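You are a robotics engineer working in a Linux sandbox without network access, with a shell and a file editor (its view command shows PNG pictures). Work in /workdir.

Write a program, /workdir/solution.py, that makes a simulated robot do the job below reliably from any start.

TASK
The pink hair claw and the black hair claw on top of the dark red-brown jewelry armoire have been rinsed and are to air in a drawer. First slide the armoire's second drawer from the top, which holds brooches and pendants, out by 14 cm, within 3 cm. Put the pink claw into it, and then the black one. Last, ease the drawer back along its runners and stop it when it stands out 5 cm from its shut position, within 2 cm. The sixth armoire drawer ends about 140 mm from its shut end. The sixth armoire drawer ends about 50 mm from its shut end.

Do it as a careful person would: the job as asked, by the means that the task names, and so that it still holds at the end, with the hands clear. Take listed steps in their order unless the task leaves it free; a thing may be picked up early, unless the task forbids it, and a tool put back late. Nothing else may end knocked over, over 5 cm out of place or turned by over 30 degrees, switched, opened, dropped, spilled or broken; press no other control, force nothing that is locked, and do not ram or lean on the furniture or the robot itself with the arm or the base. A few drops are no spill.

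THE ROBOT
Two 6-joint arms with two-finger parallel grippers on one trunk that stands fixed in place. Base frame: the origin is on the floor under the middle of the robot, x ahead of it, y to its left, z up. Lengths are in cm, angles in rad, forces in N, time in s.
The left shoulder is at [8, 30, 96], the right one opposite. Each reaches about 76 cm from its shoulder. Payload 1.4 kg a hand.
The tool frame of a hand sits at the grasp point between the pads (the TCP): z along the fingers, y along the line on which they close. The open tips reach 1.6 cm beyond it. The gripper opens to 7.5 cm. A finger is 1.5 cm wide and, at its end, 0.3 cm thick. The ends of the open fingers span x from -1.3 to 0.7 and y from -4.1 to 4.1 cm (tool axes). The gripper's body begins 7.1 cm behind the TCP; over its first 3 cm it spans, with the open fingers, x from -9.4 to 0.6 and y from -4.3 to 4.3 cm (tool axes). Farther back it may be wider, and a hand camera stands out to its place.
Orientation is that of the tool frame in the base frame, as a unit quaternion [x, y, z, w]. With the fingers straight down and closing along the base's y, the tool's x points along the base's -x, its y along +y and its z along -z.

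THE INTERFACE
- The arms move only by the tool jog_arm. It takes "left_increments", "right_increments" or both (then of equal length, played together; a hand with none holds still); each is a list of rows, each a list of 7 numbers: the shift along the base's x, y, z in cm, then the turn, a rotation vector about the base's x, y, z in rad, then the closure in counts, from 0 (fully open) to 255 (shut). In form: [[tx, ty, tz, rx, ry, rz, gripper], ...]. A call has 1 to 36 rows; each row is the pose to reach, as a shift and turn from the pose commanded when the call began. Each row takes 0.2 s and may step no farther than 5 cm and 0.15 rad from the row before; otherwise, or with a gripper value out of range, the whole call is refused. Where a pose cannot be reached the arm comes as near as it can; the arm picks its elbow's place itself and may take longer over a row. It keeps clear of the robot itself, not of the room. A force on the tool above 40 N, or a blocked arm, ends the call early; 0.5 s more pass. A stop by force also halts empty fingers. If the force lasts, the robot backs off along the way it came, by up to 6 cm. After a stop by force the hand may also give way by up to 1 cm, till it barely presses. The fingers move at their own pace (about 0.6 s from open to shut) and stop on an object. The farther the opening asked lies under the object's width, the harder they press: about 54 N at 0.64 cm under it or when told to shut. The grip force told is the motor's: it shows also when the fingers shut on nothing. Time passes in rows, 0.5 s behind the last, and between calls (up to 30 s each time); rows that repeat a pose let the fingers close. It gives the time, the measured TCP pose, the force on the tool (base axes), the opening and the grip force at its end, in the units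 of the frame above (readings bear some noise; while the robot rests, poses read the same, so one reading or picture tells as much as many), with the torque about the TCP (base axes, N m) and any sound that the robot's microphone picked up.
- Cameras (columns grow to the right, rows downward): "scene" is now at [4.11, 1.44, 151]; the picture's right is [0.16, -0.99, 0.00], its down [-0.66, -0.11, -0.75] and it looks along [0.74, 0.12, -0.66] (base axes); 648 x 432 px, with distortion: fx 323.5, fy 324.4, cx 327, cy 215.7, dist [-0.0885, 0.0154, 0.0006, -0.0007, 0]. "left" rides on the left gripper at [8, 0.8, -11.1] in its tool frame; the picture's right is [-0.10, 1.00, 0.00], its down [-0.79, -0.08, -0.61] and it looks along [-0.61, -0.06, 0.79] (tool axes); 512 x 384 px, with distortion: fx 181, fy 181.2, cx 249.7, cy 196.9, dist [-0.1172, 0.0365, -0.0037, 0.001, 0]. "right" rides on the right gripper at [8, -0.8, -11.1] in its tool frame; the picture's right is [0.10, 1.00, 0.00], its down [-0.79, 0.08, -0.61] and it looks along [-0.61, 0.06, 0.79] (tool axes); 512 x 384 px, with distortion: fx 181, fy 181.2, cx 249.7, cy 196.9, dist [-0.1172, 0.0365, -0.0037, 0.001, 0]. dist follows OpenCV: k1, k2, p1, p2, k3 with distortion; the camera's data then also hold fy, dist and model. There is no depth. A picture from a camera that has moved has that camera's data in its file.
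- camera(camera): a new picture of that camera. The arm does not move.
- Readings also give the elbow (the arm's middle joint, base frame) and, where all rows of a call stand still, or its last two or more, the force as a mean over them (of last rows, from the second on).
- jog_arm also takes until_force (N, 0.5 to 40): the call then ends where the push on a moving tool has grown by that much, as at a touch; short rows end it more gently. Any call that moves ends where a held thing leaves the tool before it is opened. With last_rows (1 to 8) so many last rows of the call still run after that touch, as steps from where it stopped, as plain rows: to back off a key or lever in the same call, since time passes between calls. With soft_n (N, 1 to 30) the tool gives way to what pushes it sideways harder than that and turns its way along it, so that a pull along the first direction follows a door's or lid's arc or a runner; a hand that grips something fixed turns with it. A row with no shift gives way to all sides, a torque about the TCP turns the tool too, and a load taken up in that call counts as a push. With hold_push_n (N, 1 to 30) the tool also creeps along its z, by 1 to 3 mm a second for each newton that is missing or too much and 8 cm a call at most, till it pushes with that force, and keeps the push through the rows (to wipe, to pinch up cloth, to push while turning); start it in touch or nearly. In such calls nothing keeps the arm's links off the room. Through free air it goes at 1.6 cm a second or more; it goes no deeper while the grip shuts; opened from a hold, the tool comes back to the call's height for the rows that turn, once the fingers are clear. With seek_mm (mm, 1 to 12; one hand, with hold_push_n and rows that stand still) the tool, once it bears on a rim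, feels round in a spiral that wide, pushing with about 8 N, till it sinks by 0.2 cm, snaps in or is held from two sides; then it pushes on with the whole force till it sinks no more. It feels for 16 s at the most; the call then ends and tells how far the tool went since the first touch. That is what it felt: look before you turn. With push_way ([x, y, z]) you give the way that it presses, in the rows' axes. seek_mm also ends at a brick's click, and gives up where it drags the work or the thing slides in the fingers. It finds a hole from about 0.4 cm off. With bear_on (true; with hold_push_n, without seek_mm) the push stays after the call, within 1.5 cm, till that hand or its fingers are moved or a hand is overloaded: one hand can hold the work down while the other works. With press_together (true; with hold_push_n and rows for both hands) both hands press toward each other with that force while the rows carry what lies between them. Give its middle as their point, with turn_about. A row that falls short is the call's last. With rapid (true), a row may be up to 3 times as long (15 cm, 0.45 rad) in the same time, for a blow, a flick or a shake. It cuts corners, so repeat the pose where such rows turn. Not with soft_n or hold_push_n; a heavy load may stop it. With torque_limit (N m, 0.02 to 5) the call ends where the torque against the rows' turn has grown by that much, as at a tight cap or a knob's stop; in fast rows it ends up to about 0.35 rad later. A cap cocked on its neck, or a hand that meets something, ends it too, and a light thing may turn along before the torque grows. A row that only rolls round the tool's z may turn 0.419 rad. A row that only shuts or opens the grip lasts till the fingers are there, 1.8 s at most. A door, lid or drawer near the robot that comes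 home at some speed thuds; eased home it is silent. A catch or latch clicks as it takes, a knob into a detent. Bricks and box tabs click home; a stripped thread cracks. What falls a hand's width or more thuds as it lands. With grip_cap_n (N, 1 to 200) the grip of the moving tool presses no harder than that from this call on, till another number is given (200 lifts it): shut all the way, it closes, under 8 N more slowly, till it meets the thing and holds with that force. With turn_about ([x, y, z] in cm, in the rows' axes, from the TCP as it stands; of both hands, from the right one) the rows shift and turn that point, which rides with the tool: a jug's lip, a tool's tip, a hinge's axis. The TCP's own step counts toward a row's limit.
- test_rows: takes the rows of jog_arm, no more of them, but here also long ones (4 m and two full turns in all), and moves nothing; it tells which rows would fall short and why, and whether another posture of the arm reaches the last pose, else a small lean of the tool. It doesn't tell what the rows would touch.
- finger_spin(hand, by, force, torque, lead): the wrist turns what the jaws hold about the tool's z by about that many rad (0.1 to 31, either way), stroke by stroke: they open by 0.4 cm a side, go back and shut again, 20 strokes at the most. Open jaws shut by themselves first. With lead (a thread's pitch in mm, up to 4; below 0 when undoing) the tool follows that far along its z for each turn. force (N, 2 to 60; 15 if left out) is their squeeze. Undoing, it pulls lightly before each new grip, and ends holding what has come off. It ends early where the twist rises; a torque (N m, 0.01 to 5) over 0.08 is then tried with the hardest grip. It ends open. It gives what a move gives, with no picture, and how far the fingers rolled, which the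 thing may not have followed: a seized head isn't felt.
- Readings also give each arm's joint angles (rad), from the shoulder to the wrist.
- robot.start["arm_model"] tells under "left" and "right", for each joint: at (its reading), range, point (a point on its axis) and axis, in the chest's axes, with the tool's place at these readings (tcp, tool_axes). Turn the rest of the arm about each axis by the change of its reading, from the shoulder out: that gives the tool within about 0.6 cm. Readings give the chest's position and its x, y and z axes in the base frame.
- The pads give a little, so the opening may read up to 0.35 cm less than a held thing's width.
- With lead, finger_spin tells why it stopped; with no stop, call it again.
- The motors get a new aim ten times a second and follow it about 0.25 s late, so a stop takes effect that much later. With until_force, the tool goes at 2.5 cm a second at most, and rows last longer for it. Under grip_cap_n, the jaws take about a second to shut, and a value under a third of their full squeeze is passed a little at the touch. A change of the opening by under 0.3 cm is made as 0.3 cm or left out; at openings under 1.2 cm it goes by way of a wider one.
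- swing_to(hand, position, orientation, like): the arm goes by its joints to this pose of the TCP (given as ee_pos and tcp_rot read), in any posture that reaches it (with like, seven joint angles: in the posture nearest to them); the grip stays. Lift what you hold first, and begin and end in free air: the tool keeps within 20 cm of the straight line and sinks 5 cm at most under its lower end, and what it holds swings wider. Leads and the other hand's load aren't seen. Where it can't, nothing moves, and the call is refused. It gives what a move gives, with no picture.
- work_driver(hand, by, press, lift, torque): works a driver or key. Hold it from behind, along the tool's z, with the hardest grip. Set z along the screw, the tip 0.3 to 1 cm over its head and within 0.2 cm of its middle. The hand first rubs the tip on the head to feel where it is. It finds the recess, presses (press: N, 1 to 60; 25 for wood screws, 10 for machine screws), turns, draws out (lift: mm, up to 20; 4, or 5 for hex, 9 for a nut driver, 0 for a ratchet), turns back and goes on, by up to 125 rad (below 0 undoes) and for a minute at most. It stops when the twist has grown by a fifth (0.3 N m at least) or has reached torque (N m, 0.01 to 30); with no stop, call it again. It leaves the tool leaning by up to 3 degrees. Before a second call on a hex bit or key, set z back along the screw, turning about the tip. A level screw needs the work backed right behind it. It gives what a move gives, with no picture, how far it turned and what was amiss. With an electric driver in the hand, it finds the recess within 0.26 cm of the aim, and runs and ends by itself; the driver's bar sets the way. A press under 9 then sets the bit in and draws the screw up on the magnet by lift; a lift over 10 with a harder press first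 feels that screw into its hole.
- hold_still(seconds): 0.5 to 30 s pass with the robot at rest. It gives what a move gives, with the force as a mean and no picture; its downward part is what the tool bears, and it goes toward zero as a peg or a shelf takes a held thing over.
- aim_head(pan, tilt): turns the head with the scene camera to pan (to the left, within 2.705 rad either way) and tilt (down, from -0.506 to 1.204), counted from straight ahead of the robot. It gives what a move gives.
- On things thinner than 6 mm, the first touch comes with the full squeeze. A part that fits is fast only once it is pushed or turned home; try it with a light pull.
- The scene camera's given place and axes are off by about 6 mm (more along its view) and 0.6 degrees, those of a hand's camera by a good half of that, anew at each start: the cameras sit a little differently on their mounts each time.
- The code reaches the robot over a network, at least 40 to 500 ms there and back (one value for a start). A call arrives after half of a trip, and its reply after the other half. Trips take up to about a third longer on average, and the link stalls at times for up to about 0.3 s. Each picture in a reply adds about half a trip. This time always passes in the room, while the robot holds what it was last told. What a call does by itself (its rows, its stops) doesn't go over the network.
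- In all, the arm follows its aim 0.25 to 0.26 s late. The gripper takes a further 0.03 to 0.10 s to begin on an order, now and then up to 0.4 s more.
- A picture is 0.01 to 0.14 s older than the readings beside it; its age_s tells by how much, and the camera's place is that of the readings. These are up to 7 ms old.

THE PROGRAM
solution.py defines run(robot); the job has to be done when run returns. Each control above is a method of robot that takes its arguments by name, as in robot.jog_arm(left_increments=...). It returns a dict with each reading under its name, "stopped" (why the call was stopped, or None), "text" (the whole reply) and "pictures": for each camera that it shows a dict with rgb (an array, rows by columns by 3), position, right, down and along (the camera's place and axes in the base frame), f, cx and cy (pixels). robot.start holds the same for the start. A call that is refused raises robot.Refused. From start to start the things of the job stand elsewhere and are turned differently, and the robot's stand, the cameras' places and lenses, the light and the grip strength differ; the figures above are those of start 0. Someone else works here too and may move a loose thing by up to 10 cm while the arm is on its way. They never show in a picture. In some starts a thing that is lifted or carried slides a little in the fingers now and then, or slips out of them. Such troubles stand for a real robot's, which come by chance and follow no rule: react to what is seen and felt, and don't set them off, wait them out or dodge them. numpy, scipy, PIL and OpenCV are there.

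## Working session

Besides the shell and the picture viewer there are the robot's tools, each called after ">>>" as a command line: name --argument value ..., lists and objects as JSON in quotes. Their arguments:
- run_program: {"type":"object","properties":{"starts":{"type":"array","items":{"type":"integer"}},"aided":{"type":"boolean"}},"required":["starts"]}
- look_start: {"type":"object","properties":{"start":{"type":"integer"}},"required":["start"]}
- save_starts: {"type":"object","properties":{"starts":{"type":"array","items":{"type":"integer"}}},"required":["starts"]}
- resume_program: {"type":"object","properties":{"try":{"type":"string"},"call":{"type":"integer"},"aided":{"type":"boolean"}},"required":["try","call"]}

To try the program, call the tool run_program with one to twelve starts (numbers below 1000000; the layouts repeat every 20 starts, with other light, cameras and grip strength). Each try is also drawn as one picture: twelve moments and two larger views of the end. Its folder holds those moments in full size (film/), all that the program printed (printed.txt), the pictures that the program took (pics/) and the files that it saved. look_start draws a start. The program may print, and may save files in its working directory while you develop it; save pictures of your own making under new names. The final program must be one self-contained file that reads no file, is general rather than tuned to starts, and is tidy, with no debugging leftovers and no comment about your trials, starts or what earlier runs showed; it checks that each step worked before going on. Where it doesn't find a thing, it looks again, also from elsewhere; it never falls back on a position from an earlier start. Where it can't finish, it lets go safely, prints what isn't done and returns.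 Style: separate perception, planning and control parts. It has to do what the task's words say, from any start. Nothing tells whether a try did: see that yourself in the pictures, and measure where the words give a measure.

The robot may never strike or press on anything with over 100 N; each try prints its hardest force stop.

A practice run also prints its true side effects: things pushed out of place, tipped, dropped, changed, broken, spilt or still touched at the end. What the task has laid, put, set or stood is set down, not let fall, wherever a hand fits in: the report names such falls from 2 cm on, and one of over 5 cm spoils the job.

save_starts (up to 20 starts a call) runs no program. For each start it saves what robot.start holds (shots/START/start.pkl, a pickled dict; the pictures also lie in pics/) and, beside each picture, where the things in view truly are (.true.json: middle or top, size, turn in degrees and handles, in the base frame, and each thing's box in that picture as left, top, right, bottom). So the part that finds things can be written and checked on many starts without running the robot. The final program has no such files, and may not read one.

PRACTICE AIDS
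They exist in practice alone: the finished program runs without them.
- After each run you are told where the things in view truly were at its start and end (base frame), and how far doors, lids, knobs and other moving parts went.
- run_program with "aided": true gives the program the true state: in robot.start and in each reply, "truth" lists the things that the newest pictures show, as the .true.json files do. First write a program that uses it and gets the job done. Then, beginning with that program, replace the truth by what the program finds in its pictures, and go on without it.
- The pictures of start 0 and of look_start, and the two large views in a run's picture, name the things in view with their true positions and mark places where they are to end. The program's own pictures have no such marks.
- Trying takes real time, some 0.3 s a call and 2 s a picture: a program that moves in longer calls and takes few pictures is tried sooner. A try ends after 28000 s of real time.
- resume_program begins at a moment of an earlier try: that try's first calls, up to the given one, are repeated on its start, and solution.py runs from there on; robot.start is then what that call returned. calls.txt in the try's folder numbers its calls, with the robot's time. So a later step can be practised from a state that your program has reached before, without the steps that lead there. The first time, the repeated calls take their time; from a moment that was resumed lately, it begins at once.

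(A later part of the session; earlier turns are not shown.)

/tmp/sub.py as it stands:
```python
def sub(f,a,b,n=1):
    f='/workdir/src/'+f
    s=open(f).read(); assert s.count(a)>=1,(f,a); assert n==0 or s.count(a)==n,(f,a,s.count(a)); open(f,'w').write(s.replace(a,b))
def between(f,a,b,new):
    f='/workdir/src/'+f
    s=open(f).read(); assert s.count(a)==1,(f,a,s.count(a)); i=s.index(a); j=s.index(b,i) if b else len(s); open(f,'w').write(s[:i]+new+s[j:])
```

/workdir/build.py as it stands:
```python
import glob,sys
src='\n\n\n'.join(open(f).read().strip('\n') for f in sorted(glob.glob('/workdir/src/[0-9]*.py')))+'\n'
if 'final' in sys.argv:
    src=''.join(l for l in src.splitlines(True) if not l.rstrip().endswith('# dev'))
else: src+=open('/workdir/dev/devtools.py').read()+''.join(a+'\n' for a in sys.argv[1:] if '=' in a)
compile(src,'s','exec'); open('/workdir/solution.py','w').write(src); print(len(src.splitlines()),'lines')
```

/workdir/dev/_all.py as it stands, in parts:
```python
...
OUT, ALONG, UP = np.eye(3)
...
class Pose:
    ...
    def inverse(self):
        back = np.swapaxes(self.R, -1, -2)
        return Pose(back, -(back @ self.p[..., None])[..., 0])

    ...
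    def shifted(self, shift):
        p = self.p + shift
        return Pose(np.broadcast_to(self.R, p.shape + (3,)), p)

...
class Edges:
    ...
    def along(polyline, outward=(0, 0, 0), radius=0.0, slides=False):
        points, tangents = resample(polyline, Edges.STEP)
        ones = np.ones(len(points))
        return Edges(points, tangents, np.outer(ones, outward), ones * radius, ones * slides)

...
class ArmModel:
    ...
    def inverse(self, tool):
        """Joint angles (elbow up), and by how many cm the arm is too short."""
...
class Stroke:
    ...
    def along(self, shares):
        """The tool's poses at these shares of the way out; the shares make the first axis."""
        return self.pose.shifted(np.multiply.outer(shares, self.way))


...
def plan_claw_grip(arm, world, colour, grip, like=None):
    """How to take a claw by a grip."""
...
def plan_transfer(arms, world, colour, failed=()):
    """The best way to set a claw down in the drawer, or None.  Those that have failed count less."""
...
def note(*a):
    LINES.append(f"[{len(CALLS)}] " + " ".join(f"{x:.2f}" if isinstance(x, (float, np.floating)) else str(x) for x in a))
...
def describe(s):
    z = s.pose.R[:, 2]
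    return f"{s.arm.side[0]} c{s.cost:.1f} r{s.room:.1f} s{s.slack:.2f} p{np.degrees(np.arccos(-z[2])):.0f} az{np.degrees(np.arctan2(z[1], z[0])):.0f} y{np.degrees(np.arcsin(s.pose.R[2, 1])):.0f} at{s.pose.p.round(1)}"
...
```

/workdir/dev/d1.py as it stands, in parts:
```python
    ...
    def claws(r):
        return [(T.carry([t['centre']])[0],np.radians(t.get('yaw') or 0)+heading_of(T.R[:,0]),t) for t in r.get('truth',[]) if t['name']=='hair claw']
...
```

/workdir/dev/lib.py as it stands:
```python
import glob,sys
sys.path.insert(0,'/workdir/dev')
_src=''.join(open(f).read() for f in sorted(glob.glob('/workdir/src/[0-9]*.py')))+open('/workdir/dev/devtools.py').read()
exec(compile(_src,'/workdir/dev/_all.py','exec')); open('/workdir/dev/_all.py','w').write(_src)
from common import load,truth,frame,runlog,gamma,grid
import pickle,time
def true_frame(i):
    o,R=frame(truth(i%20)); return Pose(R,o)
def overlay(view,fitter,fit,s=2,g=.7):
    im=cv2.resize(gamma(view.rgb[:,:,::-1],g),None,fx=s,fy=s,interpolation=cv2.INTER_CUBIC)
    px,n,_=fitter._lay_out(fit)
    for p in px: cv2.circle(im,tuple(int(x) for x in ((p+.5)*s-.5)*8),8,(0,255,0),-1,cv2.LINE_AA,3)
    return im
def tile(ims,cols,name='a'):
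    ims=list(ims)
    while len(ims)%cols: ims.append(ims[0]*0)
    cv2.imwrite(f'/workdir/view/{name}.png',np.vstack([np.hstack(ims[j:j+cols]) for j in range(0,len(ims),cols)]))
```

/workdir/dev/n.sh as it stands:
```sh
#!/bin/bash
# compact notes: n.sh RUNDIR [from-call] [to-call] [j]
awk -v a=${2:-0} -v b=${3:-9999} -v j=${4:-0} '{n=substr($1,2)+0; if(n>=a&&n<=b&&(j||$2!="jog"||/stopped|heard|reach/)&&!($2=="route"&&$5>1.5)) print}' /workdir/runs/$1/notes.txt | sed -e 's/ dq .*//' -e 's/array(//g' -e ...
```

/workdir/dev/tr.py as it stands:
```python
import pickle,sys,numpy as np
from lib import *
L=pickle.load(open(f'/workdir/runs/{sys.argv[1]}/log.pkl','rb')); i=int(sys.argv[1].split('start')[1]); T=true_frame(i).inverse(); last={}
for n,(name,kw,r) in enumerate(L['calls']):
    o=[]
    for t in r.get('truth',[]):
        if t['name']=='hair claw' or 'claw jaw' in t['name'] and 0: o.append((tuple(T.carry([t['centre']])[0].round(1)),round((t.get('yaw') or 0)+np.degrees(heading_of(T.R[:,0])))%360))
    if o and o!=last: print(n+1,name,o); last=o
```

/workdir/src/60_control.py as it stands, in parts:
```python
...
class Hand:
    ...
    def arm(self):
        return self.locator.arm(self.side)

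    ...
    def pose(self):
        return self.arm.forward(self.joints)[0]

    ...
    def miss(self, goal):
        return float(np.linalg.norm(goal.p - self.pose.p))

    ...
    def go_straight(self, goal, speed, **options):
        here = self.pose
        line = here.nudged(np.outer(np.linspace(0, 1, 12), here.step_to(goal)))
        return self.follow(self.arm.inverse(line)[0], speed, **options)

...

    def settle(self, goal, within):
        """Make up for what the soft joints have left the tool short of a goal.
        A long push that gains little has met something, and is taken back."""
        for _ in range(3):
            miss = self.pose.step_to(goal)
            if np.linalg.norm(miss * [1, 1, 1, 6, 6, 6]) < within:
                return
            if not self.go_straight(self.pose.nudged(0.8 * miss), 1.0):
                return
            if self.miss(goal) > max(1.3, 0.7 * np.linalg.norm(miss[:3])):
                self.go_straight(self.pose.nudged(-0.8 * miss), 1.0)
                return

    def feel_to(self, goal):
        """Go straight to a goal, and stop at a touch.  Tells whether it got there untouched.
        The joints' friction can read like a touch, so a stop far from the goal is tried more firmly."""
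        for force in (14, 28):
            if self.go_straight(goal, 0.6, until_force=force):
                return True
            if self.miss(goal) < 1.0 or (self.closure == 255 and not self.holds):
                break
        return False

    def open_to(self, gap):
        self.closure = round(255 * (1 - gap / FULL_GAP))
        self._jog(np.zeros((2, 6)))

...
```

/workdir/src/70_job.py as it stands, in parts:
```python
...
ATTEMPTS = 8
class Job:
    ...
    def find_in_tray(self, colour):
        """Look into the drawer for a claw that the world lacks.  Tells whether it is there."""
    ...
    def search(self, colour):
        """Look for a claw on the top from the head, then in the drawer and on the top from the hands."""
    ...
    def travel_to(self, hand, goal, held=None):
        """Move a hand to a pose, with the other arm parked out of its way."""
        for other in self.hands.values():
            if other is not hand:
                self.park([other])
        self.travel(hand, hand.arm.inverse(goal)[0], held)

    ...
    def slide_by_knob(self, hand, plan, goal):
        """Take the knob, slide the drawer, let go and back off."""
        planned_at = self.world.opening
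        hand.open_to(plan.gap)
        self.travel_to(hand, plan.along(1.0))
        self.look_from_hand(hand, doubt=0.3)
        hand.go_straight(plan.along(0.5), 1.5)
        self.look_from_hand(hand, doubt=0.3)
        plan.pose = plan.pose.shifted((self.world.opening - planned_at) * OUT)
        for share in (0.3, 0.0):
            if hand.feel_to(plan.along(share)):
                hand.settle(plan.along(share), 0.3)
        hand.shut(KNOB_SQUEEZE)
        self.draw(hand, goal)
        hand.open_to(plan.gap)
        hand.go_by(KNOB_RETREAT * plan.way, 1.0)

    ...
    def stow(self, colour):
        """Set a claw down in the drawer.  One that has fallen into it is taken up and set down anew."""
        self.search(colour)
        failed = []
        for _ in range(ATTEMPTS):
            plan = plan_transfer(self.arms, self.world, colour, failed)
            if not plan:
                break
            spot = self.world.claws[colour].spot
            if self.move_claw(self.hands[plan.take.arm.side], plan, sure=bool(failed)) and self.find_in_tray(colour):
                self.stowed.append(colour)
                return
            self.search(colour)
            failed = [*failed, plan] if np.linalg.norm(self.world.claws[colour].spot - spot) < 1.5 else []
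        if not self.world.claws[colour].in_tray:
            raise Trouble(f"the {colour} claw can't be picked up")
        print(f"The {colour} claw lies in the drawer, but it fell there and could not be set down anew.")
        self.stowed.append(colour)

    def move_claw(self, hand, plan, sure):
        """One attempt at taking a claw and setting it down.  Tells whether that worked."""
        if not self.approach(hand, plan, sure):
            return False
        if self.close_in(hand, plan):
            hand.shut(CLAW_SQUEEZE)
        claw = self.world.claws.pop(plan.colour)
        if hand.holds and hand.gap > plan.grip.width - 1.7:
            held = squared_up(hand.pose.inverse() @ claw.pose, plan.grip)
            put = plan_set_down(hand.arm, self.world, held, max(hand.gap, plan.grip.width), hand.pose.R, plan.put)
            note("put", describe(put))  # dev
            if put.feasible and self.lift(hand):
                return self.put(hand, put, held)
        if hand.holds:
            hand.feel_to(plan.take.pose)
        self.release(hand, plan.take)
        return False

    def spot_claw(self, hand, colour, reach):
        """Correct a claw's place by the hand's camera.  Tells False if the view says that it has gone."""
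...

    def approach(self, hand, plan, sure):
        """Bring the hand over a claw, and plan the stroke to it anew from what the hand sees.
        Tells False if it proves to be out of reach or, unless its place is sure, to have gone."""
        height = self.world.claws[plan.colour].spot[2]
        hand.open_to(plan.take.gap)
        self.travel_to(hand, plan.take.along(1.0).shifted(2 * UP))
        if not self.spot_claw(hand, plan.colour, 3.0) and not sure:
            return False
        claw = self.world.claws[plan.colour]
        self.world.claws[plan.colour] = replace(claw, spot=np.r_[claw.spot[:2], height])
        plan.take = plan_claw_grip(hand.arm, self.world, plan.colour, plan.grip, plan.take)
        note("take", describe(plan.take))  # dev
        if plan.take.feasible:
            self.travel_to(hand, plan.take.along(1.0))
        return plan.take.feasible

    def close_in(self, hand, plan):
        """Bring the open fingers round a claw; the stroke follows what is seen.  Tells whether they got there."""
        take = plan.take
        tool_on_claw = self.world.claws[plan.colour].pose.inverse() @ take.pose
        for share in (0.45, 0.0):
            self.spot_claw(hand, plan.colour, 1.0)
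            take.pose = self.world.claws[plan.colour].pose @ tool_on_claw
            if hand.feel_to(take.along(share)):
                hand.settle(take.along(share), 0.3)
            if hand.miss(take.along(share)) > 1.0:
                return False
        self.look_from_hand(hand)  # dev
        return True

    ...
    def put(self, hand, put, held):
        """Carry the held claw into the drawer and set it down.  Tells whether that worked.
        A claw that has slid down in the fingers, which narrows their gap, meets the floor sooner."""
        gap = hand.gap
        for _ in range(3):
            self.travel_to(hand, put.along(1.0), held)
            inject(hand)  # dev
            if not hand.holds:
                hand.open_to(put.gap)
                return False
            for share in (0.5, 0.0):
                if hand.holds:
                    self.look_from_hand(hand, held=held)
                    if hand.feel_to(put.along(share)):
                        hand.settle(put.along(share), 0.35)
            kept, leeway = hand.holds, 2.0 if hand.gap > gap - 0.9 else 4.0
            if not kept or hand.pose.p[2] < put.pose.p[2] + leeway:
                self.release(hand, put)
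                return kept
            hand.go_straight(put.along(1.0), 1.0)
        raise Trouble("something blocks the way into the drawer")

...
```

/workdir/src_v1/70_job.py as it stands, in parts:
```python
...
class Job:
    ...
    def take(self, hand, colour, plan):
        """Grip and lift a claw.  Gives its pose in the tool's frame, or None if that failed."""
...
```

```bash
cd /workdir/dev; export OMP_NUM_THREADS=1 OPENBLAS_NUM_THREADS=1; python3 - <<'E'
from sub import *
sub('60_control.py','def settle(self, goal, within):','def settle(self, goal):')
sub('60_control.py','6, 6, 6]) < within:','6, 6, 6]) < 0.32:')
between('60_control.py','    def feel_to(self, goal):','    def open_to(self, gap):','''    def feel_to(self, goal):
        """Go straight to a goal and settle there, but stop at a touch.
        The joints' friction can read like a touch, so a stop far from the goal is tried more firmly."""
        for force in (14, 28):
            if self.go_straight(goal, 0.6, until_force=force):
                self.settle(goal)
                return
            if self.miss(goal) < 1.0 or (self.closure == 255 and not self.holds):
                return

''')
sub('70_job.py','''            if hand.feel_to(plan.along(share)):
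                hand.settle(plan.along(share), 0.3)
''','''            hand.feel_to(plan.along(share))
''')
sub('70_job.py','''                    if hand.feel_to(put.along(share)):
                        hand.settle(put.along(share), 0.35)
''','''                    hand.feel_to(put.along(share))
''')
sub('70_job.py','''        tool_on_claw = self.world.claws[plan.colour].pose.inverse() @ take.pose
        for share in (0.45, 0.0):
            self.spot_claw(hand, plan.colour, 1.0)
            take.pose = self.world.claws[plan.colour].pose @ tool_on_claw
            if hand.feel_to(take.along(share)):
                hand.settle(take.along(share), 0.3)
''','''        for share in (0.45, 0.0):
            spot = self.world.claws[plan.colour].spot
            self.spot_claw(hand, plan.colour, 1.0)
            take.pose = take.pose.shifted(self.world.claws[plan.colour].spot - spot)
            hand.feel_to(take.along(share))
''')
between('70_job.py','        failed = []\n        for _ in range(ATTEMPTS):','        if not self.world.claws[colour].in_tray:','''        failed, sure = [], False
        for _ in range(ATTEMPTS):
            plan = plan_transfer(self.arms, self.world, colour, failed)
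            if not plan:
                break
            hand, spot = self.hands[plan.take.arm.side], self.world.claws[colour].spot
            if self.approach(hand, plan) or sure:
                if self.move_claw(hand, plan) and self.find_in_tray(colour):
                    self.stowed.append(colour)
                    return
                failed.append(plan)
            self.search(colour)
            sure = np.linalg.norm(self.world.claws[colour].spot - spot) < 1.5
            failed = failed if sure else []
''')
between('70_job.py','    def move_claw(self, hand, plan, sure):','        if self.close_in(hand, plan):','''    def move_claw(self, hand, plan):
        """With the hand over a claw: plan the stroke to it anew, take it and set it down.
        Tells whether that worked."""
        plan.take = plan_claw_grip(hand.arm, self.world, plan.colour, plan.grip, plan.take)
        note("take", describe(plan.take))  # dev
        if not plan.take.feasible:
            return False
        self.travel_to(hand, plan.take.along(1.0))
''')
between('70_job.py','    def approach(self, hand, plan, sure):','    def close_in(self, hand, plan):','''    def approach(self, hand, plan):
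        """Bring the hand over a claw and look at it from there.  Tells False if it seems to have gone."""
        height = self.world.claws[plan.colour].spot[2]
        hand.open_to(plan.take.gap)
        self.travel_to(hand, plan.take.along(1.0).shifted(2 * UP))
        in_place = self.spot_claw(hand, plan.colour, 3.0)
        claw = self.world.claws[plan.colour]
        self.world.claws[plan.colour] = replace(claw, spot=np.r_[claw.spot[:2], height])
        return in_place

''')
E
sed -n '/def stow/,/def release/p' ../src/70_job.py
```

```text
    def stow(self, colour):
        """Set a claw down in the drawer.  One that has fallen into it is taken up and set down anew."""
        self.search(colour)
        failed, sure = [], False
        for _ in range(ATTEMPTS):
            plan = plan_transfer(self.arms, self.world, colour, failed)
            if not plan:
                break
            hand, spot = self.hands[plan.take.arm.side], self.world.claws[colour].spot
            if self.approach(hand, plan) or sure:
                if self.move_claw(hand, plan) and self.find_in_tray(colour):
                    self.stowed.append(colour)
                    return
                failed.append(plan)
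            self.search(colour)
            sure = np.linalg.norm(self.world.claws[colour].spot - spot) < 1.5
            failed = failed if sure else []
        if not self.world.claws[colour].in_tray:
            raise Trouble(f"the {colour} claw can't be picked up")
        print(f"The {colour} claw lies in the drawer, but it fell there and could not be set down anew.")
        self.stowed.append(colour)

    def move_claw(self, hand, plan):
        """With the hand over a claw: plan the stroke to it anew, take it and set it down.
        Tells whether that worked."""
        plan.take = plan_claw_grip(hand.arm, self.world, plan.colour, plan.grip, plan.take)
        note("take", describe(plan.take))  # dev
        if not plan.take.feasible:
            return False
        self.travel_to(hand, plan.take.along(1.0))
        if self.close_in(hand, plan):
            hand.shut(CLAW_SQUEEZE)
        claw = self.world.claws.pop(plan.colour)
        if hand.holds and hand.gap > plan.grip.width - 1.7:
            held = squared_up(hand.pose.inverse() @ claw.pose, plan.grip)
            put = plan_set_down(hand.arm, self.world, held, max(hand.gap, plan.grip.width), hand.pose.R, plan.put)
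            note("put", describe(put))  # dev
            if put.feasible and self.lift(hand):
                return self.put(hand, put, held)
        if hand.holds:
            hand.feel_to(plan.take.pose)
        self.release(hand, plan.take)
        return False

    def spot_claw(self, hand, colour, reach):
        """Correct a claw's place by the hand's camera.  Tells False if the view says that it has gone."""
        view, claw = self.look_from_hand(hand), self.world.claws[colour]
        finder = TrayFinder(view, self.world.opening) if claw.in_tray else TopFinder(view, self.wood)
        seen = finder.refine(colour, claw, reach)
        note("refined", seen.spot - claw.spot, np.degrees(seen.yaw - claw.yaw), seen.match, seen.shown)  # dev
        keep("claw", view, None, claw=seen, colour=colour)  # dev
        if seen.shown < 0.45:
            return True
        if seen.match < 0.12 or np.linalg.norm(seen.spot - claw.spot) > 1.8 or abs(seen.yaw - claw.yaw) > 0.45:
            return False
        self.world.claws[colour] = seen
        return True

    def approach(self, hand, plan):
        """Bring the hand over a claw and look at it from there.  Tells False if it seems to have gone."""
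        height = self.world.claws[plan.colour].spot[2]
        hand.open_to(plan.take.gap)
        self.travel_to(hand, plan.take.along(1.0).shifted(2 * UP))
        in_place = self.spot_claw(hand, plan.colour, 3.0)
        claw = self.world.claws[plan.colour]
        self.world.claws[plan.colour] = replace(claw, spot=np.r_[claw.spot[:2], height])
        return in_place

    def close_in(self, hand, plan):
        """Bring the open fingers round a claw; the stroke follows what is seen.  Tells whether they got there."""
        take = plan.take
        for share in (0.45, 0.0):
            spot = self.world.claws[plan.colour].spot
            self.spot_claw(hand, plan.colour, 1.0)
            take.pose = take.pose.shifted(self.world.claws[plan.colour].spot - spot)
            hand.feel_to(take.along(share))
            if hand.miss(take.along(share)) > 1.0:
                return False
        self.look_from_hand(hand)  # dev
        return True

    @staticmethod
    def lift(hand):
        """Lift a claw a little.  Tells whether it still sits in the fingers as it did."""
        gap = hand.gap
        return hand.go_by(LIFT * UP, 0.8) and hand.holds and hand.gap > gap - 0.9

    def put(self, hand, put, held):
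        """Carry the held claw into the drawer and set it down.  Tells whether that worked.
        A claw that has slid down in the fingers, which narrows their gap, meets the floor sooner."""
        gap = hand.gap
        for _ in range(3):
            self.travel_to(hand, put.along(1.0), held)
            inject(hand)  # dev
            if not hand.holds:
                hand.open_to(put.gap)
                return False
            for share in (0.5, 0.0):
                if hand.holds:
                    self.look_from_hand(hand, held=held)
                    hand.feel_to(put.along(share))
            kept, leeway = hand.holds, 2.0 if hand.gap > gap - 0.9 else 4.0
            if not kept or hand.pose.p[2] < put.pose.p[2] + leeway:
                self.release(hand, put)
                return kept
            hand.go_straight(put.along(1.0), 1.0)
        raise Trouble("something blocks the way into the drawer")

    @staticmethod
    def release(hand, stroke):
```

```bash
cd /workdir; grep "scene" runs/024_start1438/notes.txt | cut -c1-60; python3 build.py && python3 dev/lint.py
```

```text
[4] scene 0.82 486 opening 0.03 0.16
[21] scene 0.87 387 opening 15.96 0.15
[25] scene 0.87 389 opening 15.97 0.13
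[52] scene 0.86 387 opening 15.95 0.14
[97] scene 0.76 492 opening 5.01 0.14
1817 lines
once: ['__getattr__', '__getitem__', '__matmul__', 'now']
trace {'options'}
run {'now', 'name'}
undefined set()
blank4 [] trailing 0
```

>>> run_program --starts '[1401,207,1200,1504,1529]' --aided true

```text
start 1401: the program ran to its end; ended at 252 s after 97 calls; force stops 0; side effects: none; picture: runs/025_start1401/film.png
truly, at the start (base frame, cm): sixth armoire drawer middle [76.4, 18.5, 86.4], slid to 0.0 (shut 0.0, open 20.0); hair claw middle [71.6, 21.4, 105.2], turned 89.0 degrees; hair claw middle [68.6, 5.7, 105.2], turned 94.0 degrees; face wash tube middle [39.8, 52.7, 81.7], turned -60.0 degrees; round hairbrush middle [34.8, 58.1, 79.2], turned -90.0 degrees; green bubble bath bottle flip top middle [47.3, 58.1, 83.0], turned to -0.0 degrees (shut 0.0, open 150.0); scrunchie middle [22.6, 51.5, 73.6]; bubble bath bottle middle [47.4, 58.2, 77.5], turned -48.0 degrees; shower caddy middle [39.1, 60.2, 80.7], turned -48.0 degrees; witch hazel bottle cap middle [30.0, 62.8, 82.2], turned -60.0 degrees; witch hazel bottle middle [30.0, 62.8, 77.5], turned -60.0 degrees; deodorant stick cap middle [74.2, -42.9, 82.1], turned -98.0 degrees; pink hair claw jaw middle [73.3, 21.4, 104.4], turned to -0.0 degrees (shut 0.0, open 45.0); hair roller middle [38.9, 43.7, 52.7], turned -90.0 degrees; deodorant stick middle [74.2, -42.9, 74.7], turned -98.0 degrees; top armoire drawer middle [77.5, 18.6, 93.9], slid to 0.0 (shut 0.0, open 20.0)
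truly, at the end (base frame, cm): sixth armoire drawer middle [71.2, 18.2, 86.4], slid to 5.21 (shut 0.0, open 20.0); hair claw middle [69.6, 22.8, 86.2], turned 87.0 degrees; hair claw middle [71.0, 14.9, 86.2], turned 81.0 degrees; round hairbrush middle [34.8, 58.1, 79.2], turned -90.0 degrees; face wash tube middle [39.8, 52.7, 81.7], turned -60.0 degrees; witch hazel bottle cap middle [30.0, 62.8, 82.2], turned -60.0 degrees; blue lotion bottle pump middle [42.4, 63.7, 86.8], slid to -0.0 (shut 0.0, open 1.2); scrunchie middle [22.6, 51.5, 73.6]
truly, parts that move: sixth armoire drawer slides from 0 (shut) to 200 (open) mm: 0 at the start, 0 to 154.3 on the way, 52.1 at the end; green bubble bath bottle flip top turns from 0 (shut) to 150 (open) degrees: -0 at the start, -0 to -0 on the way, -0 at the end; pink hair claw jaw turns from 0 (shut) to 45 (open) degrees: -0 at the start, -0 to 0.1 on the way, -0 at the end; top armoire drawer slides from 0 (shut) to 200 (open) mm: 0 at the start, 0 to 0 on the way, 0 at the end; blue lotion bottle pump slides from 0 (shut) to 12 (open) mm: -0 at the start, -0 to -0 on the way, -0 at the end; fifth armoire drawer slides from 0 (shut) to 200 (open) mm: 0 at the start, 0 to 0 on the way, 0 at the end; black hair claw jaw turns from 0 (shut) to 45 (open) degrees: -0 at the start, -0 to -0 on the way, -0 at the end; fourth armoire drawer slides from 0 (shut) to 200 (open) mm: 0 at the start, 0 to 0 on the way, 0 at the end
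calls 97 wall 421

start 207: the program ran to its end; ended at 313 s after 109 calls; force stops 0; side effects: none; picture: runs/025_start207/film.png
truly, at the start (base frame, cm): sixth armoire drawer middle [66.4, 23.5, 86.4], slid to 0.0 (shut 0.0, open 20.0); hair claw middle [60.4, 40.8, 105.2], turned 174.0 degrees; hair claw middle [59.0, 4.1, 105.2], turned 36.0 degrees; deodorant stick cap middle [64.2, -37.9, 82.1], turned -98.0 degrees; face wash tube middle [29.8, 57.7, 81.7], turned -60.0 degrees; deodorant stick middle [64.2, -37.9, 74.7], turned -98.0 degrees; body mist bottle cap middle [64.0, -45.8, 79.9], turned -90.0 degrees; body mist bottle middle [64.0, -45.8, 73.0], turned -90.0 degrees; scrunchie middle [68.3, -36.2, 104.1]; antacid bottle cap middle [65.0, -51.4, 82.1], turned -100.0 degrees; green bubble bath bottle flip top middle [37.3, 63.1, 83.0], turned to -0.0 degrees (shut 0.0, open 150.0); glass dish middle [68.0, -28.3, 68.7], turned -90.0 degrees; scrunchie middle [12.6, 56.5, 73.6]; bubble bath bottle middle [37.4, 63.2, 77.5], turned -48.0 degrees; antacid bottle middle [65.0, -51.4, 74.4], turned -100.0 degrees; pink hair claw jaw middle [60.6, 42.4, 104.4], turned to -0.0 degrees (shut 0.0, open 45.0)
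truly, at the end (base frame, cm): sixth armoire drawer middle [61.3, 23.2, 86.4], slid to 5.19 (shut 0.0, open 20.0); hair claw middle [61.8, 25.9, 86.2], turned 166.0 degrees; hair claw middle [60.4, 17.9, 86.2], turned 84.0 degrees; face wash tube middle [29.8, 57.7, 81.7], turned -60.0 degrees; blue lotion bottle pump middle [32.4, 68.7, 86.8], slid to -0.0 (shut 0.0, open 1.2); round hairbrush middle [24.8, 63.1, 79.2], turned -90.0 degrees; green bubble bath bottle flip top middle [37.3, 63.1, 83.0], turned to -0.0 degrees (shut 0.0, open 150.0)
truly, parts that move: sixth armoire drawer slides from 0 (shut) to 200 (open) mm: 0 at the start, 0 to 154.8 on the way, 51.9 at the end; green bubble bath bottle flip top turns from 0 (shut) to 150 (open) degrees: -0 at the start, -0 to -0 on the way, -0 at the end; pink hair claw jaw turns from 0 (shut) to 45 (open) degrees: -0 at the start, -0 to -0 on the way, -0 at the end; relief valve lever turns from 0 (shut) to 50 (open) degrees: -0 at the start, -0 to -0 on the way, -0 at the end; blue lotion bottle pump slides from 0 (shut) to 12 (open) mm: -0 at the start, -0 to -0 on the way, -0 at the end; top armoire drawer slides from 0 (shut) to 200 (open) mm: 0 at the start, 0 to 0 on the way, 0 at the end; fifth armoire drawer slides from 0 (shut) to 200 (open) mm: 0 at the start, 0 to 0 on the way, 0 at the end; black hair claw jaw turns from 0 (shut) to 45 (open) degrees: -0 at the start, -0 to -0 on the way, -0 at the end
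calls 109 wall 495

start 1200: the program ran to its end; ended at 240 s after 92 calls; force stops 0; side effects: none; picture: runs/025_start1200/film.png
truly, at the start (base frame, cm): sixth armoire drawer middle [60.1, -12.7, 86.4], slid to 0.0 (shut 0.0, open 20.0); hair claw middle [47.6, -14.5, 105.2], turned 137.0 degrees; hair claw middle [58.8, -10.2, 105.2], turned 114.0 degrees; face wash tube middle [58.3, 37.4, 81.7], turned -105.0 degrees; scrunchie middle [45.4, 48.7, 73.6]; round hairbrush middle [58.6, 44.8, 79.2], turned -135.0 degrees; glass dish middle [24.5, -50.4, 68.7], turned -135.0 degrees; conditioner bottle middle [29.7, -65.1, 76.4], turned -131.0 degrees; green bubble bath bottle flip top middle [67.5, 35.9, 83.0], turned to -0.0 degrees (shut 0.0, open 150.0); witch hazel bottle cap middle [58.6, 51.4, 82.2], turned -105.0 degrees; shower caddy middle [63.1, 43.2, 80.7], turned -93.0 degrees; bubble bath bottle middle [67.6, 35.9, 77.5], turned -93.0 degrees; witch hazel bottle middle [58.6, 51.4, 77.5], turned -105.0 degrees; armoire side door middle [53.1, -33.2, 62.3], turned to 0.0 degrees (shut 0.0, open 95.0); cologne bottle middle [61.1, -33.2, 110.0], turned -127.0 degrees; pink hair claw jaw middle [48.8, -13.2, 104.4], turned to -0.0 degrees (shut 0.0, open 45.0)
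truly, at the end (base frame, cm): sixth armoire drawer middle [56.2, -9.3, 86.4], slid to 5.15 (shut 0.0, open 20.0); hair claw middle [51.1, -12.8, 86.2], turned 140.0 degrees; hair claw middle [58.0, -5.3, 86.2], turned 42.0 degrees; scrunchie middle [19.1, -56.2, 104.1]; back scrubber middle [28.3, -68.6, 114.5], turned -125.0 degrees; scrunchie middle [12.5, -65.3, 103.6]; toothpaste tube middle [22.6, -72.8, 110.2], turned -135.0 degrees; cologne bottle cap middle [61.1, -33.2, 116.6], turned -127.0 degrees; cologne bottle middle [61.1, -33.2, 110.0], turned -127.0 degrees; woven basket middle [21.9, -76.4, 111.6], turned -135.0 degrees; polish remover bottle cap middle [18.0, -77.4, 117.5], turned -135.0 degrees; deodorant stick cap middle [15.1, -54.5, 82.1], turned -143.0 degrees; body mist bottle cap middle [24.2, -78.6, 117.1], turned -135.0 degrees; polish remover bottle middle [18.0, -77.4, 110.5], turned -135.0 degrees; hot line valve middle [64.0, -47.3, 126.4], turned to 90.0 degrees (shut 0.0, open 90.0); body mist bottle middle [54.4, -41.9, 151.4], turned -135.0 degrees
truly, parts that move: sixth armoire drawer slides from 0 (shut) to 200 (open) mm: 0 at the start, 0 to 154.3 on the way, 51.5 at the end; green bubble bath bottle flip top turns from 0 (shut) to 150 (open) degrees: -0 at the start, -0 to -0 on the way, -0 at the end; armoire side door turns from 0 (shut) to 95 (open) degrees: 0 at the start, 0 to 0 on the way, 0 at the end; pink hair claw jaw turns from 0 (shut) to 45 (open) degrees: -0 at the start, -0 to -0 on the way, -0 at the end; top armoire drawer slides from 0 (shut) to 200 (open) mm: 0 at the start, 0 to 0 on the way, 0 at the end; fifth armoire drawer slides from 0 (shut) to 200 (open) mm: 0 at the start, 0 to 0 on the way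, 0 at the end; armoire lid turns from 0 (shut) to 88 (open) degrees: -0 at the start, -0 to -0 on the way, -0 at the end; fourth armoire drawer slides from 0 (shut) to 200 (open) mm: 0 at the start, 0 to 0 on the way, 0 at the end
calls 92 wall 425

start 1504: the program ran to its end; ended at 228 s after 91 calls; force stops 0; side effects: none; picture: runs/025_start1504/film.png
truly, at the start (base frame, cm): sixth armoire drawer middle [67.2, -33.9, 86.4], slid to 0.0 (shut 0.0, open 20.0); hair claw middle [69.6, -35.9, 105.2], turned 22.0 degrees; hair claw middle [61.6, -34.6, 105.2], turned -119.0 degrees; scrunchie middle [52.4, 27.5, 73.6]; witch hazel bottle cap middle [65.6, 30.2, 82.2], turned -105.0 degrees; round hairbrush middle [65.7, 23.6, 79.2], turned -135.0 degrees; witch hazel bottle middle [65.6, 30.2, 77.5], turned -105.0 degrees; face wash tube middle [65.4, 16.2, 81.7], turned -105.0 degrees; shower caddy middle [70.2, 21.9, 80.7], turned -93.0 degrees; black hair claw jaw middle [60.1, -33.8, 104.4], turned to -0.0 degrees (shut 0.0, open 45.0); micellar water bottle cap middle [75.6, 29.2, 83.6], turned -105.0 degrees; blue lotion bottle pump middle [75.0, 22.1, 86.8], slid to -0.0 (shut 0.0, open 1.2); micellar water bottle middle [75.6, 29.2, 78.3], turned -105.0 degrees; lotion bottle middle [75.0, 21.7, 78.3], turned -93.0 degrees; top armoire drawer middle [68.0, -34.5, 93.9], slid to 0.0 (shut 0.0, open 20.0); green bubble bath bottle flip top middle [74.6, 14.7, 83.0], turned to -0.0 degrees (shut 0.0, open 150.0)
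truly, at the end (base frame, cm): sixth armoire drawer middle [63.4, -30.6, 86.4], slid to 4.99 (shut 0.0, open 20.0); hair claw middle [60.2, -32.2, 86.2], turned 45.0 degrees; hair claw middle [67.3, -28.3, 86.2], turned -137.0 degrees; scrunchie middle [26.2, -77.4, 104.1]
truly, parts that move: sixth armoire drawer slides from 0 (shut) to 200 (open) mm: 0 at the start, 0 to 153.8 on the way, 49.9 at the end; black hair claw jaw turns from 0 (shut) to 45 (open) degrees: -0 at the start, -0 to -0 on the way, -0 at the end; blue lotion bottle pump slides from 0 (shut) to 12 (open) mm: -0 at the start, -0 to -0 on the way, -0 at the end; top armoire drawer slides from 0 (shut) to 200 (open) mm: 0 at the start, 0 to 0 on the way, 0 at the end; green bubble bath bottle flip top turns from 0 (shut) to 150 (open) degrees: -0 at the start, -0 to -0 on the way, -0 at the end; fifth armoire drawer slides from 0 (shut) to 200 (open) mm: 0 at the start, 0 to 0 on the way, 0 at the end; fourth armoire drawer slides from 0 (shut) to 200 (open) mm: 0 at the start, 0 to 0 on the way, 0 at the end; pink hair claw jaw turns from 0 (shut) to 45 (open) degrees: -0 at the start, -0 to 45 on the way, -0 at the end
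calls 91 wall 384

start 1529: the program ran to its end; ended at 263 s after 98 calls; force stops 0; side effects: none; picture: runs/025_start1529/film.png
truly, at the start (base frame, cm): sixth armoire drawer middle [67.2, -26.8, 86.4], slid to 0.0 (shut 0.0, open 20.0); hair claw middle [75.0, -17.2, 105.2], turned -31.0 degrees; hair claw middle [64.4, -20.8, 105.2], turned -84.0 degrees; scrunchie middle [52.4, 34.6, 73.6]; round hairbrush middle [65.7, 30.7, 79.2], turned -135.0 degrees; witch hazel bottle cap middle [65.6, 37.3, 82.2], turned -105.0 degrees; face wash tube middle [65.4, 23.3, 81.7], turned -105.0 degrees; witch hazel bottle middle [65.6, 37.3, 77.5], turned -105.0 degrees; shower caddy middle [70.2, 29.0, 80.7], turned -93.0 degrees; blue lotion bottle pump middle [75.0, 29.2, 86.8], slid to -0.0 (shut 0.0, open 1.2); green bubble bath bottle flip top middle [74.6, 21.8, 83.0], turned to -0.0 degrees (shut 0.0, open 150.0); micellar water bottle cap middle [75.6, 36.2, 83.6], turned -105.0 degrees; black hair claw jaw middle [62.7, -20.9, 104.4], turned to -0.0 degrees (shut 0.0, open 45.0); lotion bottle middle [75.0, 28.8, 78.3], turned -93.0 degrees; bubble bath bottle middle [74.6, 21.8, 77.5], turned -93.0 degrees; top armoire drawer middle [68.0, -27.5, 93.9], slid to 0.0 (shut 0.0, open 20.0)
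truly, at the end (base frame, cm): sixth armoire drawer middle [63.3, -23.4, 86.4], slid to 5.13 (shut 0.0, open 20.0); hair claw middle [60.3, -26.4, 86.2], turned 66.0 degrees; hair claw middle [58.1, -25.4, 86.6], turned -112.0 degrees; scrunchie middle [26.2, -70.4, 104.1]; scrunchie middle [19.6, -79.4, 103.6]; cologne bottle cap middle [68.2, -47.3, 116.6], turned -127.0 degrees
truly, parts that move: sixth armoire drawer slides from 0 (shut) to 200 (open) mm: 0 at the start, 0 to 154.1 on the way, 51.3 at the end; blue lotion bottle pump slides from 0 (shut) to 12 (open) mm: -0 at the start, -0 to -0 on the way, -0 at the end; green bubble bath bottle flip top turns from 0 (shut) to 150 (open) degrees: -0 at the start, -0 to -0 on the way, -0 at the end; black hair claw jaw turns from 0 (shut) to 45 (open) degrees: -0 at the start, -0 to -0 on the way, -0 at the end; top armoire drawer slides from 0 (shut) to 200 (open) mm: 0 at the start, 0 to 0 on the way, 0 at the end; fifth armoire drawer slides from 0 (shut) to 200 (open) mm: 0 at the start, 0 to 0 on the way, 0 at the end; fourth armoire drawer slides from 0 (shut) to 200 (open) mm: 0 at the start, 0 to 0 on the way, 0 at the end; armoire lid turns from 0 (shut) to 88 (open) degrees: -0 at the start, -0 to -0 on the way, -0 at the end
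calls 98 wall 445
```

```bash
cd /workdir/dev; export OMP_NUM_THREADS=1 OPENBLAS_NUM_THREADS=1; python3 sum.py 025; ./n.sh 025_start207 24 62 | grep -v -e rests -e "hand left" -e scene | cut -c1-170; python3 tr.py 025_start207 | head -8;  ./n.sh 025_start1529 50 98 | grep -e found -e option -e put -e take | cut -c1-170; python3 tr.py 025_start1529 | tail -12
```

```text
025_start1200 knobs 2 takes 2 touch 0 refused 0 reach 0 35:grip3.1 47:rel z86.9>86.2 64:grip6.0 72:rel z87.1>86.2
025_start1401 knobs 2 takes 2 touch 1 refused 0 reach 0 36:grip6.0 44:rel z87.5>86.2 66:grip5.9 77:rel z87.7>86.2
025_start1504 knobs 2 takes 2 touch 3 refused 0 reach 0 36:grip1.3 36:thud 44:rel z86.5>86.2 61:grip6.0 70:rel z87.2>86.2
025_start1529 knobs 2 takes 2 touch 1 refused 0 reach 0 42:grip3.2 51:rel z88.0>86.2 68:grip6.0 79:rel z87.5>86.6 40:MOVED[-8. -2.]
025_start207 knobs 2 takes 3 touch 2 refused 0 reach 0 36:grip3.2 45:rel z86.9>86.2 62:grip6.0 63:SLIP 64:rel z105.2>105.2 80:grip3.2 89:rel z87.2>86.2
[24] found pink [([ -9.1, -18.5, 103.1]), -0.22, 'upright', 0.95, 1.0), ([-26.8, -13.1, 103.1]), 3.48, 'upright', 0.13, 1.0)]
[24] found black [([ -5.2, 19.4, 103.1]), 0.5, 'upright', 0.81, 0.96), ([-33.1, -15.7, 103.1]), 3.46, 'upright', 0.36, 0.63)]
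[24] option 1 False 3.10 l c2.2 r0.6 s0.11 p48 az169 y-0 at[ -8.2 -18.7 105.1] l c5.1 r0.8 s1.04 p43 az-176 y15 at[ 2.9 -3.4 86.9]
[27] refined [ 0.48 -0.28 0.09] 4.41 0.84 1.00
[27] take l c2.1 r0.6 s0.12 p46 az173 y-0 at[ -7.7 -19. 105.1]
[29] refined [ 0.05 -0.05 0.03] -0.52 0.75 1.00
[33] refined [ 0.14 -0.02 -0.17] 0.58 0.63 1.00
[36] put l c5.4 r0.7 s1.02 p42 az-177 y15 at[ 3. -3.5 86.7]
[46] look l c6.1 r5.5 s0.21 p20 az118 y-7 at[ 8.7 -4.5 103.3]
[48] found pink [([ 1.1, -3.5, 84.1]), -0.3, 'upright', 0.98, 1.0)]
[50] found black [([ -5.2, 19.5, 103.1]), 0.51, 'upright', 0.83, 0.96), ([-33.2, -15.7, 103.1]), 3.44, 'upright', 0.35, 0.61)]
[50] option 0 False 6.00 l c2.8 r0.7 s0.11 p58 az120 y0 at[ -4.8 18.7 105. ] l c4.5 r0.9 s1.04 p45 az177 y-12 at[ 2.8 4.1 87.1]
[53] refined [-0.26 0.09 0. ] 6.40 0.32 0.99
[53] take l c2.6 r0.6 s0.12 p58 az126 y0 at[ -5.1 19. 105. ]
[55] refined [ 0.01 -0.06 0.11] -2.34 0.44 0.99
[59] refined [ 0.07 -0.03 -0.2 ] -0.05 0.50 0.99
[62] put l c4.5 r0.9 s1.02 p44 az175 y-12 at[ 2.9 4. 87. ]
1 aim_head [((-8.5, -17.9, 105.2), 350), ((-4.5, 18.7, 105.2), 212)]
36 jog_arm [((-8.5, -17.8, 105.2), 351), ((-4.5, 18.7, 105.2), 212)]
37 jog_arm [((-8.8, -17.7, 106.8), 353), ((-4.5, 18.7, 105.2), 212)]
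38 jog_arm [((5.6, -0.8, 94.5), 350), ((-4.5, 18.7, 105.2), 212)]
40 jog_arm [((3.6, -1.7, 89.8), 352), ((-4.5, 18.7, 105.2), 212)]
42 jog_arm [((1.3, -2.5, 86.9), 350), ((-4.5, 18.7, 105.2), 212)]
43 jog_arm [((1.1, -2.5, 86.9), 349), ((-4.5, 18.7, 105.2), 212)]
44 jog_arm [((1.1, -2.6, 86.9), 349), ((-4.5, 18.7, 105.2), 212)]
[54] found pink [([ 2.2, 4.3, 84.1]), 1.73, 'upright', 0.92, 1.0)]
[56] found black [([ -7.5, -1.1, 103.1]), 2.14, 'upright', 0.79, 1.0), ([-33. , -16.7, 103.1]), 3.54, 'upright', 0.24, 0.66)]
[56] option 0 False 6.00 r c2.1 r0.6 s0.12 p50 az-147 y-0 at[ -6.8 -0.7 105.1] r c13.1 r0.6 s0.91 p34 az-147 y13 at[ 6.1 6.2 87.2]
[59] take r c2.1 r0.6 s0.12 p50 az-146 y-0 at[ -7. -0.5 105.1]
[68] put r c12.9 r0.7 s0.89 p34 az-146 y13 at[ 6.2 6.1 87.2]
[82] found pink [([ 1.4, 4. , 84.1]), 1.91, 'upright', 0.97, 1.0)]
[82] found black [([ 5.2, 5.2, 84.1]), 1.94, 'upright', 0.76, 1.0)]
50 jog_arm [((3.5, 3.7, 88.0), 257), ((-8.2, -1.7, 105.2), 125)]
51 jog_arm [((3.2, 4.2, 86.2), 280), ((-8.2, -1.7, 105.2), 125)]
68 jog_arm [((3.2, 4.2, 86.2), 280), ((-8.3, -1.9, 105.2), 124)]
69 jog_arm [((3.2, 4.2, 86.2), 280), ((-8.2, -1.8, 107.5), 124)]
70 jog_arm [((3.2, 4.2, 86.2), 280), ((6.0, 8.1, 96.0), 105)]
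72 jog_arm [((3.2, 4.2, 86.2), 280), ((5.0, 6.7, 91.7), 105)]
73 jog_arm [((3.2, 4.2, 86.2), 280), ((5.1, 6.7, 91.2), 105)]
75 jog_arm [((2.5, 4.0, 86.2), 286), ((3.7, 4.8, 87.5), 105)]
76 jog_arm [((2.4, 3.9, 86.2), 287), ((3.6, 4.7, 87.5), 106)]
79 jog_arm [((2.4, 3.9, 86.2), 287), ((4.6, 4.6, 86.6), 110)]
80 jog_arm [((2.4, 3.9, 86.2), 287), ((4.8, 4.7, 86.6), 109)]
92 jog_arm [((-7.9, 4.0, 86.2), 287), ((-5.6, 4.7, 86.6), 109)]
```

```bash
cd /workdir/dev; export OMP_NUM_THREADS=1 OPENBLAS_NUM_THREADS=1; sed -n '/^def minimise/,/^$/p' ../src/10_geometry.py; sed -n '/^def minimise/,$p' ../src/10_geometry.py | head -40; ./n.sh 025_start1529 24 52 1 | grep -v -e rests | cut -c1-150; python3 tr.py 025_start1529 | head -8
```

```text
def minimise(cost, low, high, trials, rounds, seeds=()):
    """The row between the bounds with the least cost, and that cost (evolution search)."""
    random = np.random.default_rng(1)
    pool = np.vstack([random.uniform(low, high, (2 * trials, len(low))), *seeds])
    costs = cost(pool)
    for _ in range(rounds):
        best = np.argsort(costs)[:max(8, trials // 6)]
        pool, costs = pool[best], costs[best]
        base, ahead, behind = pool[random.integers(len(pool), size=(3, trials))]
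        fresh = base + random.uniform(0, 1, (trials, 1)) * (pool[0] - base) + 0.7 * (ahead - behind)
        fresh = np.clip(fresh, low, high)
        pool, costs = np.vstack([pool, fresh]), np.r_[costs, cost(fresh)]
    return pool[costs.argmin()], float(costs.min())
def minimise(cost, low, high, trials, rounds, seeds=()):
    """The row between the bounds with the least cost, and that cost (evolution search)."""
    random = np.random.default_rng(1)
    pool = np.vstack([random.uniform(low, high, (2 * trials, len(low))), *seeds])
    costs = cost(pool)
    for _ in range(rounds):
        best = np.argsort(costs)[:max(8, trials // 6)]
        pool, costs = pool[best], costs[best]
        base, ahead, behind = pool[random.integers(len(pool), size=(3, trials))]
        fresh = base + random.uniform(0, 1, (trials, 1)) * (pool[0] - base) + 0.7 * (ahead - behind)
        fresh = np.clip(fresh, low, high)
        pool, costs = np.vstack([pool, fresh]), np.r_[costs, cost(fresh)]
    return pool[costs.argmin()], float(costs.min())
[24] scene 0.88 410 opening 15.45 0.13
[24] found pink [([-13.4, -11.7, 103.1]), 3.27, 'upright', 0.87, 1.0), ([-26.7, -13.6, 103.1]), 3.54, 'upright', 0.11, 1.0)]
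[24] found black [([ -7. , -2.2, 103.1]), 2.6, 'upright', 0.79, 1.0), ([-33.1, -16.6, 103.1]), 3.54, 'upright', 0.19, 0.66)]
[24] option 1 True 3.10 r c14.2 r0.2 s0.08 p88 az-171 y0 at[-11.7 -11.5 104.2] r c9.6 r1.1 s0.80 p56 az-105 y-11 at[ 2.6 6. 87.7]
[25] jog r 2 [0. 0. 0.] -> [ 10.93 37.28 117.22] F [1. 1. 3.] gap 7.50 0.20 
[26] jog r 20 [44.28 24.75 -7.97] -> [ -6.05 -10.13 109.58] F [-9. -6. -3.] gap 7.50 0.10 
[27] hand right 1.00 76 d [ 0.17 -0.29 -0.26 0.71 -0. 0.35] opening 15.45
[27] refined [-0.27 0.21 0.24] 4.23 -0.03 1.00
[28] jog r 20 [-44.12 -24.84 7.94] -> [ 10.43 37.12 117.29] F [ 2. 2. -2.] gap 7.50 0.00 
[29] scene 0.88 409 opening 15.47 0.13
[29] found pink [([-13.3, -11.7, 103.1]), 3.3, 'upright', 0.88, 1.0), ([-26.7, -13.6, 103.1]), 3.54, 'upright', 0.13, 1.0)]
[29] found black [([ -7.1, -2.3, 103.1]), 2.58, 'upright', 0.79, 1.0), ([-32.8, -16.6, 103.1]), 0.62, 'upright', 0.2, 0.68)]
[29] option 1 True 3.10 r c14.8 r0.2 s0.07 p88 az-172 y0 at[-11.8 -11.4 104.2] r c9.9 r1.1 s0.80 p56 az-105 y-12 at[ 2.6 6. 87.7]
[30] jog r 2 [0. 0. 0.] -> [ 10.44 37.13 117.28] F [1. 1. 0.] gap 7.50 0.10 
[31] jog r 20 [43.87 24.89 -8.09] -> [ -5.71 -10.31 109.14] F [-9. -6. -2.] gap 7.50 0.10 
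[32] hand right 0.99 77 d [ 0.05 -0.05 0.01 0.1 0.03 0.27] opening 15.47
[32] refined [-0.2 0.1 0.11] 1.84 -0.18 1.00
[32] take r c14.8 r0.2 s0.07 p88 az-172 y0 at[-11.8 -11.5 104.3]
[33] jog r 3 [ 0.39 0.02 -2.13] -> [ -5.9 -10.87 107.68] F [1. 0. 2.] gap 7.50 0.00 
[34] hand right 0.85 95 d [-0.32 -0.06 0.07 0.09 0.12 -0.46] opening 15.47
[34] refined [-0.07 -0.08 -0.08] -0.18 -0.64 1.00
[35] jog r 9 [ 2.32 -1.79 -2.24] -> [ -6.66 -11.13 106.17] F [-1. 1. 0.] gap 7.50 0.20 stopped in row 5 (right hand): the force on the tool changed by
[36] jog r 7 [ 1.85 -1.65 -0.66] -> [ -8.84 -10.88 106.38] F [-8. -3. -0.] gap 7.50 0.00 
[37] jog r 3 [ 0.3 -0.04 -0.7 ] -> [ -9.04 -10.97 106.1 ] F [-2. -0. 2.] gap 7.50 0.00 
[38] jog r 3 [ 0.12 0.01 -0.48] -> [ -9.23 -11.13 105.24] F [-6. -3. 0.] gap 7.50 0.00 
[39] hand right 0.88 92 d [ 0.49 -0.34 0.04 0.08 0.04 -0.01] opening 15.47
[39] refined [-0.04 -0.08 0.02] 0.07 -0.67 1.00
[40] jog r 8 [ 2.28 -2.01 -1.01] -> [-11.78 -11.49 104.36] F [-5. -2. -1.] gap 7.50 0.10 
[41] hand right 0.66 62 d [ 0.28 -0.23 0.28 0.43 -0.09 0.62] opening 15.47
[42] jog r 6 [0. 0. 0.] -> [-11.59 -11.75 104.61] F [1. 1. 1.] gap 3.16 15.90 
[42] put r c9.2 r1.1 s0.75 p58 az-104 y-11 at[ 2.6 5.9 88. ]
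[43] jog r 6 [0.03 0.01 3. ] -> [-11.58 -11.77 107.4 ] F [-10. -4. -2.] gap 3.16 15.70 
[43] route right room 0.45 [0.45 3.21]
[44] jog r 36 [-28.95 -6.72 -10.23] -> [ 5.04 12.18 96.46] F [4. 1. 0.] gap 3.16 16.10 
[45] jog r 1 [-0.34 -0.25 -0.2 ] -> [ 5.19 12.58 96.29] F [2. 2. 1.] gap 3.16 15.60 
[46] hand right 0.78 254 d [-0.11 0.67 -0.36 -0.68 -1.16 -1.62] opening 15.49
[47] jog r 12 [ 3.44 2.34 -3.56] -> [ 4.21 9.72 92.37] F [-3. -1. 0.] gap 3.16 16.30 
[48] jog r 3 [0.39 0.15 0.07] -> [ 4.03 9.33 92.44] F [-3. -0. -1.] gap 3.16 16.50 
[49] hand right 0.78 246 d [-0.09 -0.02 0.02 0.45 0.18 0.27] opening 15.43
[50] jog r 12 [ 3.22 1.76 -4.56] -> [ 2.56 5.89 88.14] F [-4. -1. 0.] gap 3.16 16.10 
[51] jog r 2 [0. 0. 0.] -> [ 2.5 5.83 88.11] F [-3. -1. 1.] gap 4.56 0.00 
[52] jog r 14 [-6.39 -3.44 9.07] -> [ 4.92 12.16 96.95] F [ 1. 0. -0.] gap 4.56 0.10 
[52] look r c4.3 r3.5 s0.12 p27 az-106 y27 at[ 2.6 1.3 107. ]
1 aim_head [((-12.9, -12.6, 105.2), 190), ((-7.3, -2.9, 105.2), 137)]
37 jog_arm [((-12.9, -12.6, 105.2), 190), ((-7.4, -2.8, 105.2), 136)]
40 jog_arm [((-12.9, -12.6, 105.2), 190), ((-8.2, -1.7, 105.2), 125)]
42 jog_arm [((-12.9, -12.6, 105.3), 188), ((-8.2, -1.7, 105.2), 125)]
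43 jog_arm [((-13.0, -12.6, 108.1), 188), ((-8.2, -1.7, 105.2), 125)]
44 jog_arm [((5.8, 10.6, 96.1), 256), ((-8.2, -1.7, 105.2), 125)]
45 jog_arm [((5.9, 11.0, 95.9), 256), ((-8.2, -1.7, 105.2), 125)]
46 camera [((6.0, 11.1, 95.8), 256), ((-8.2, -1.7, 105.2), 125)]
```

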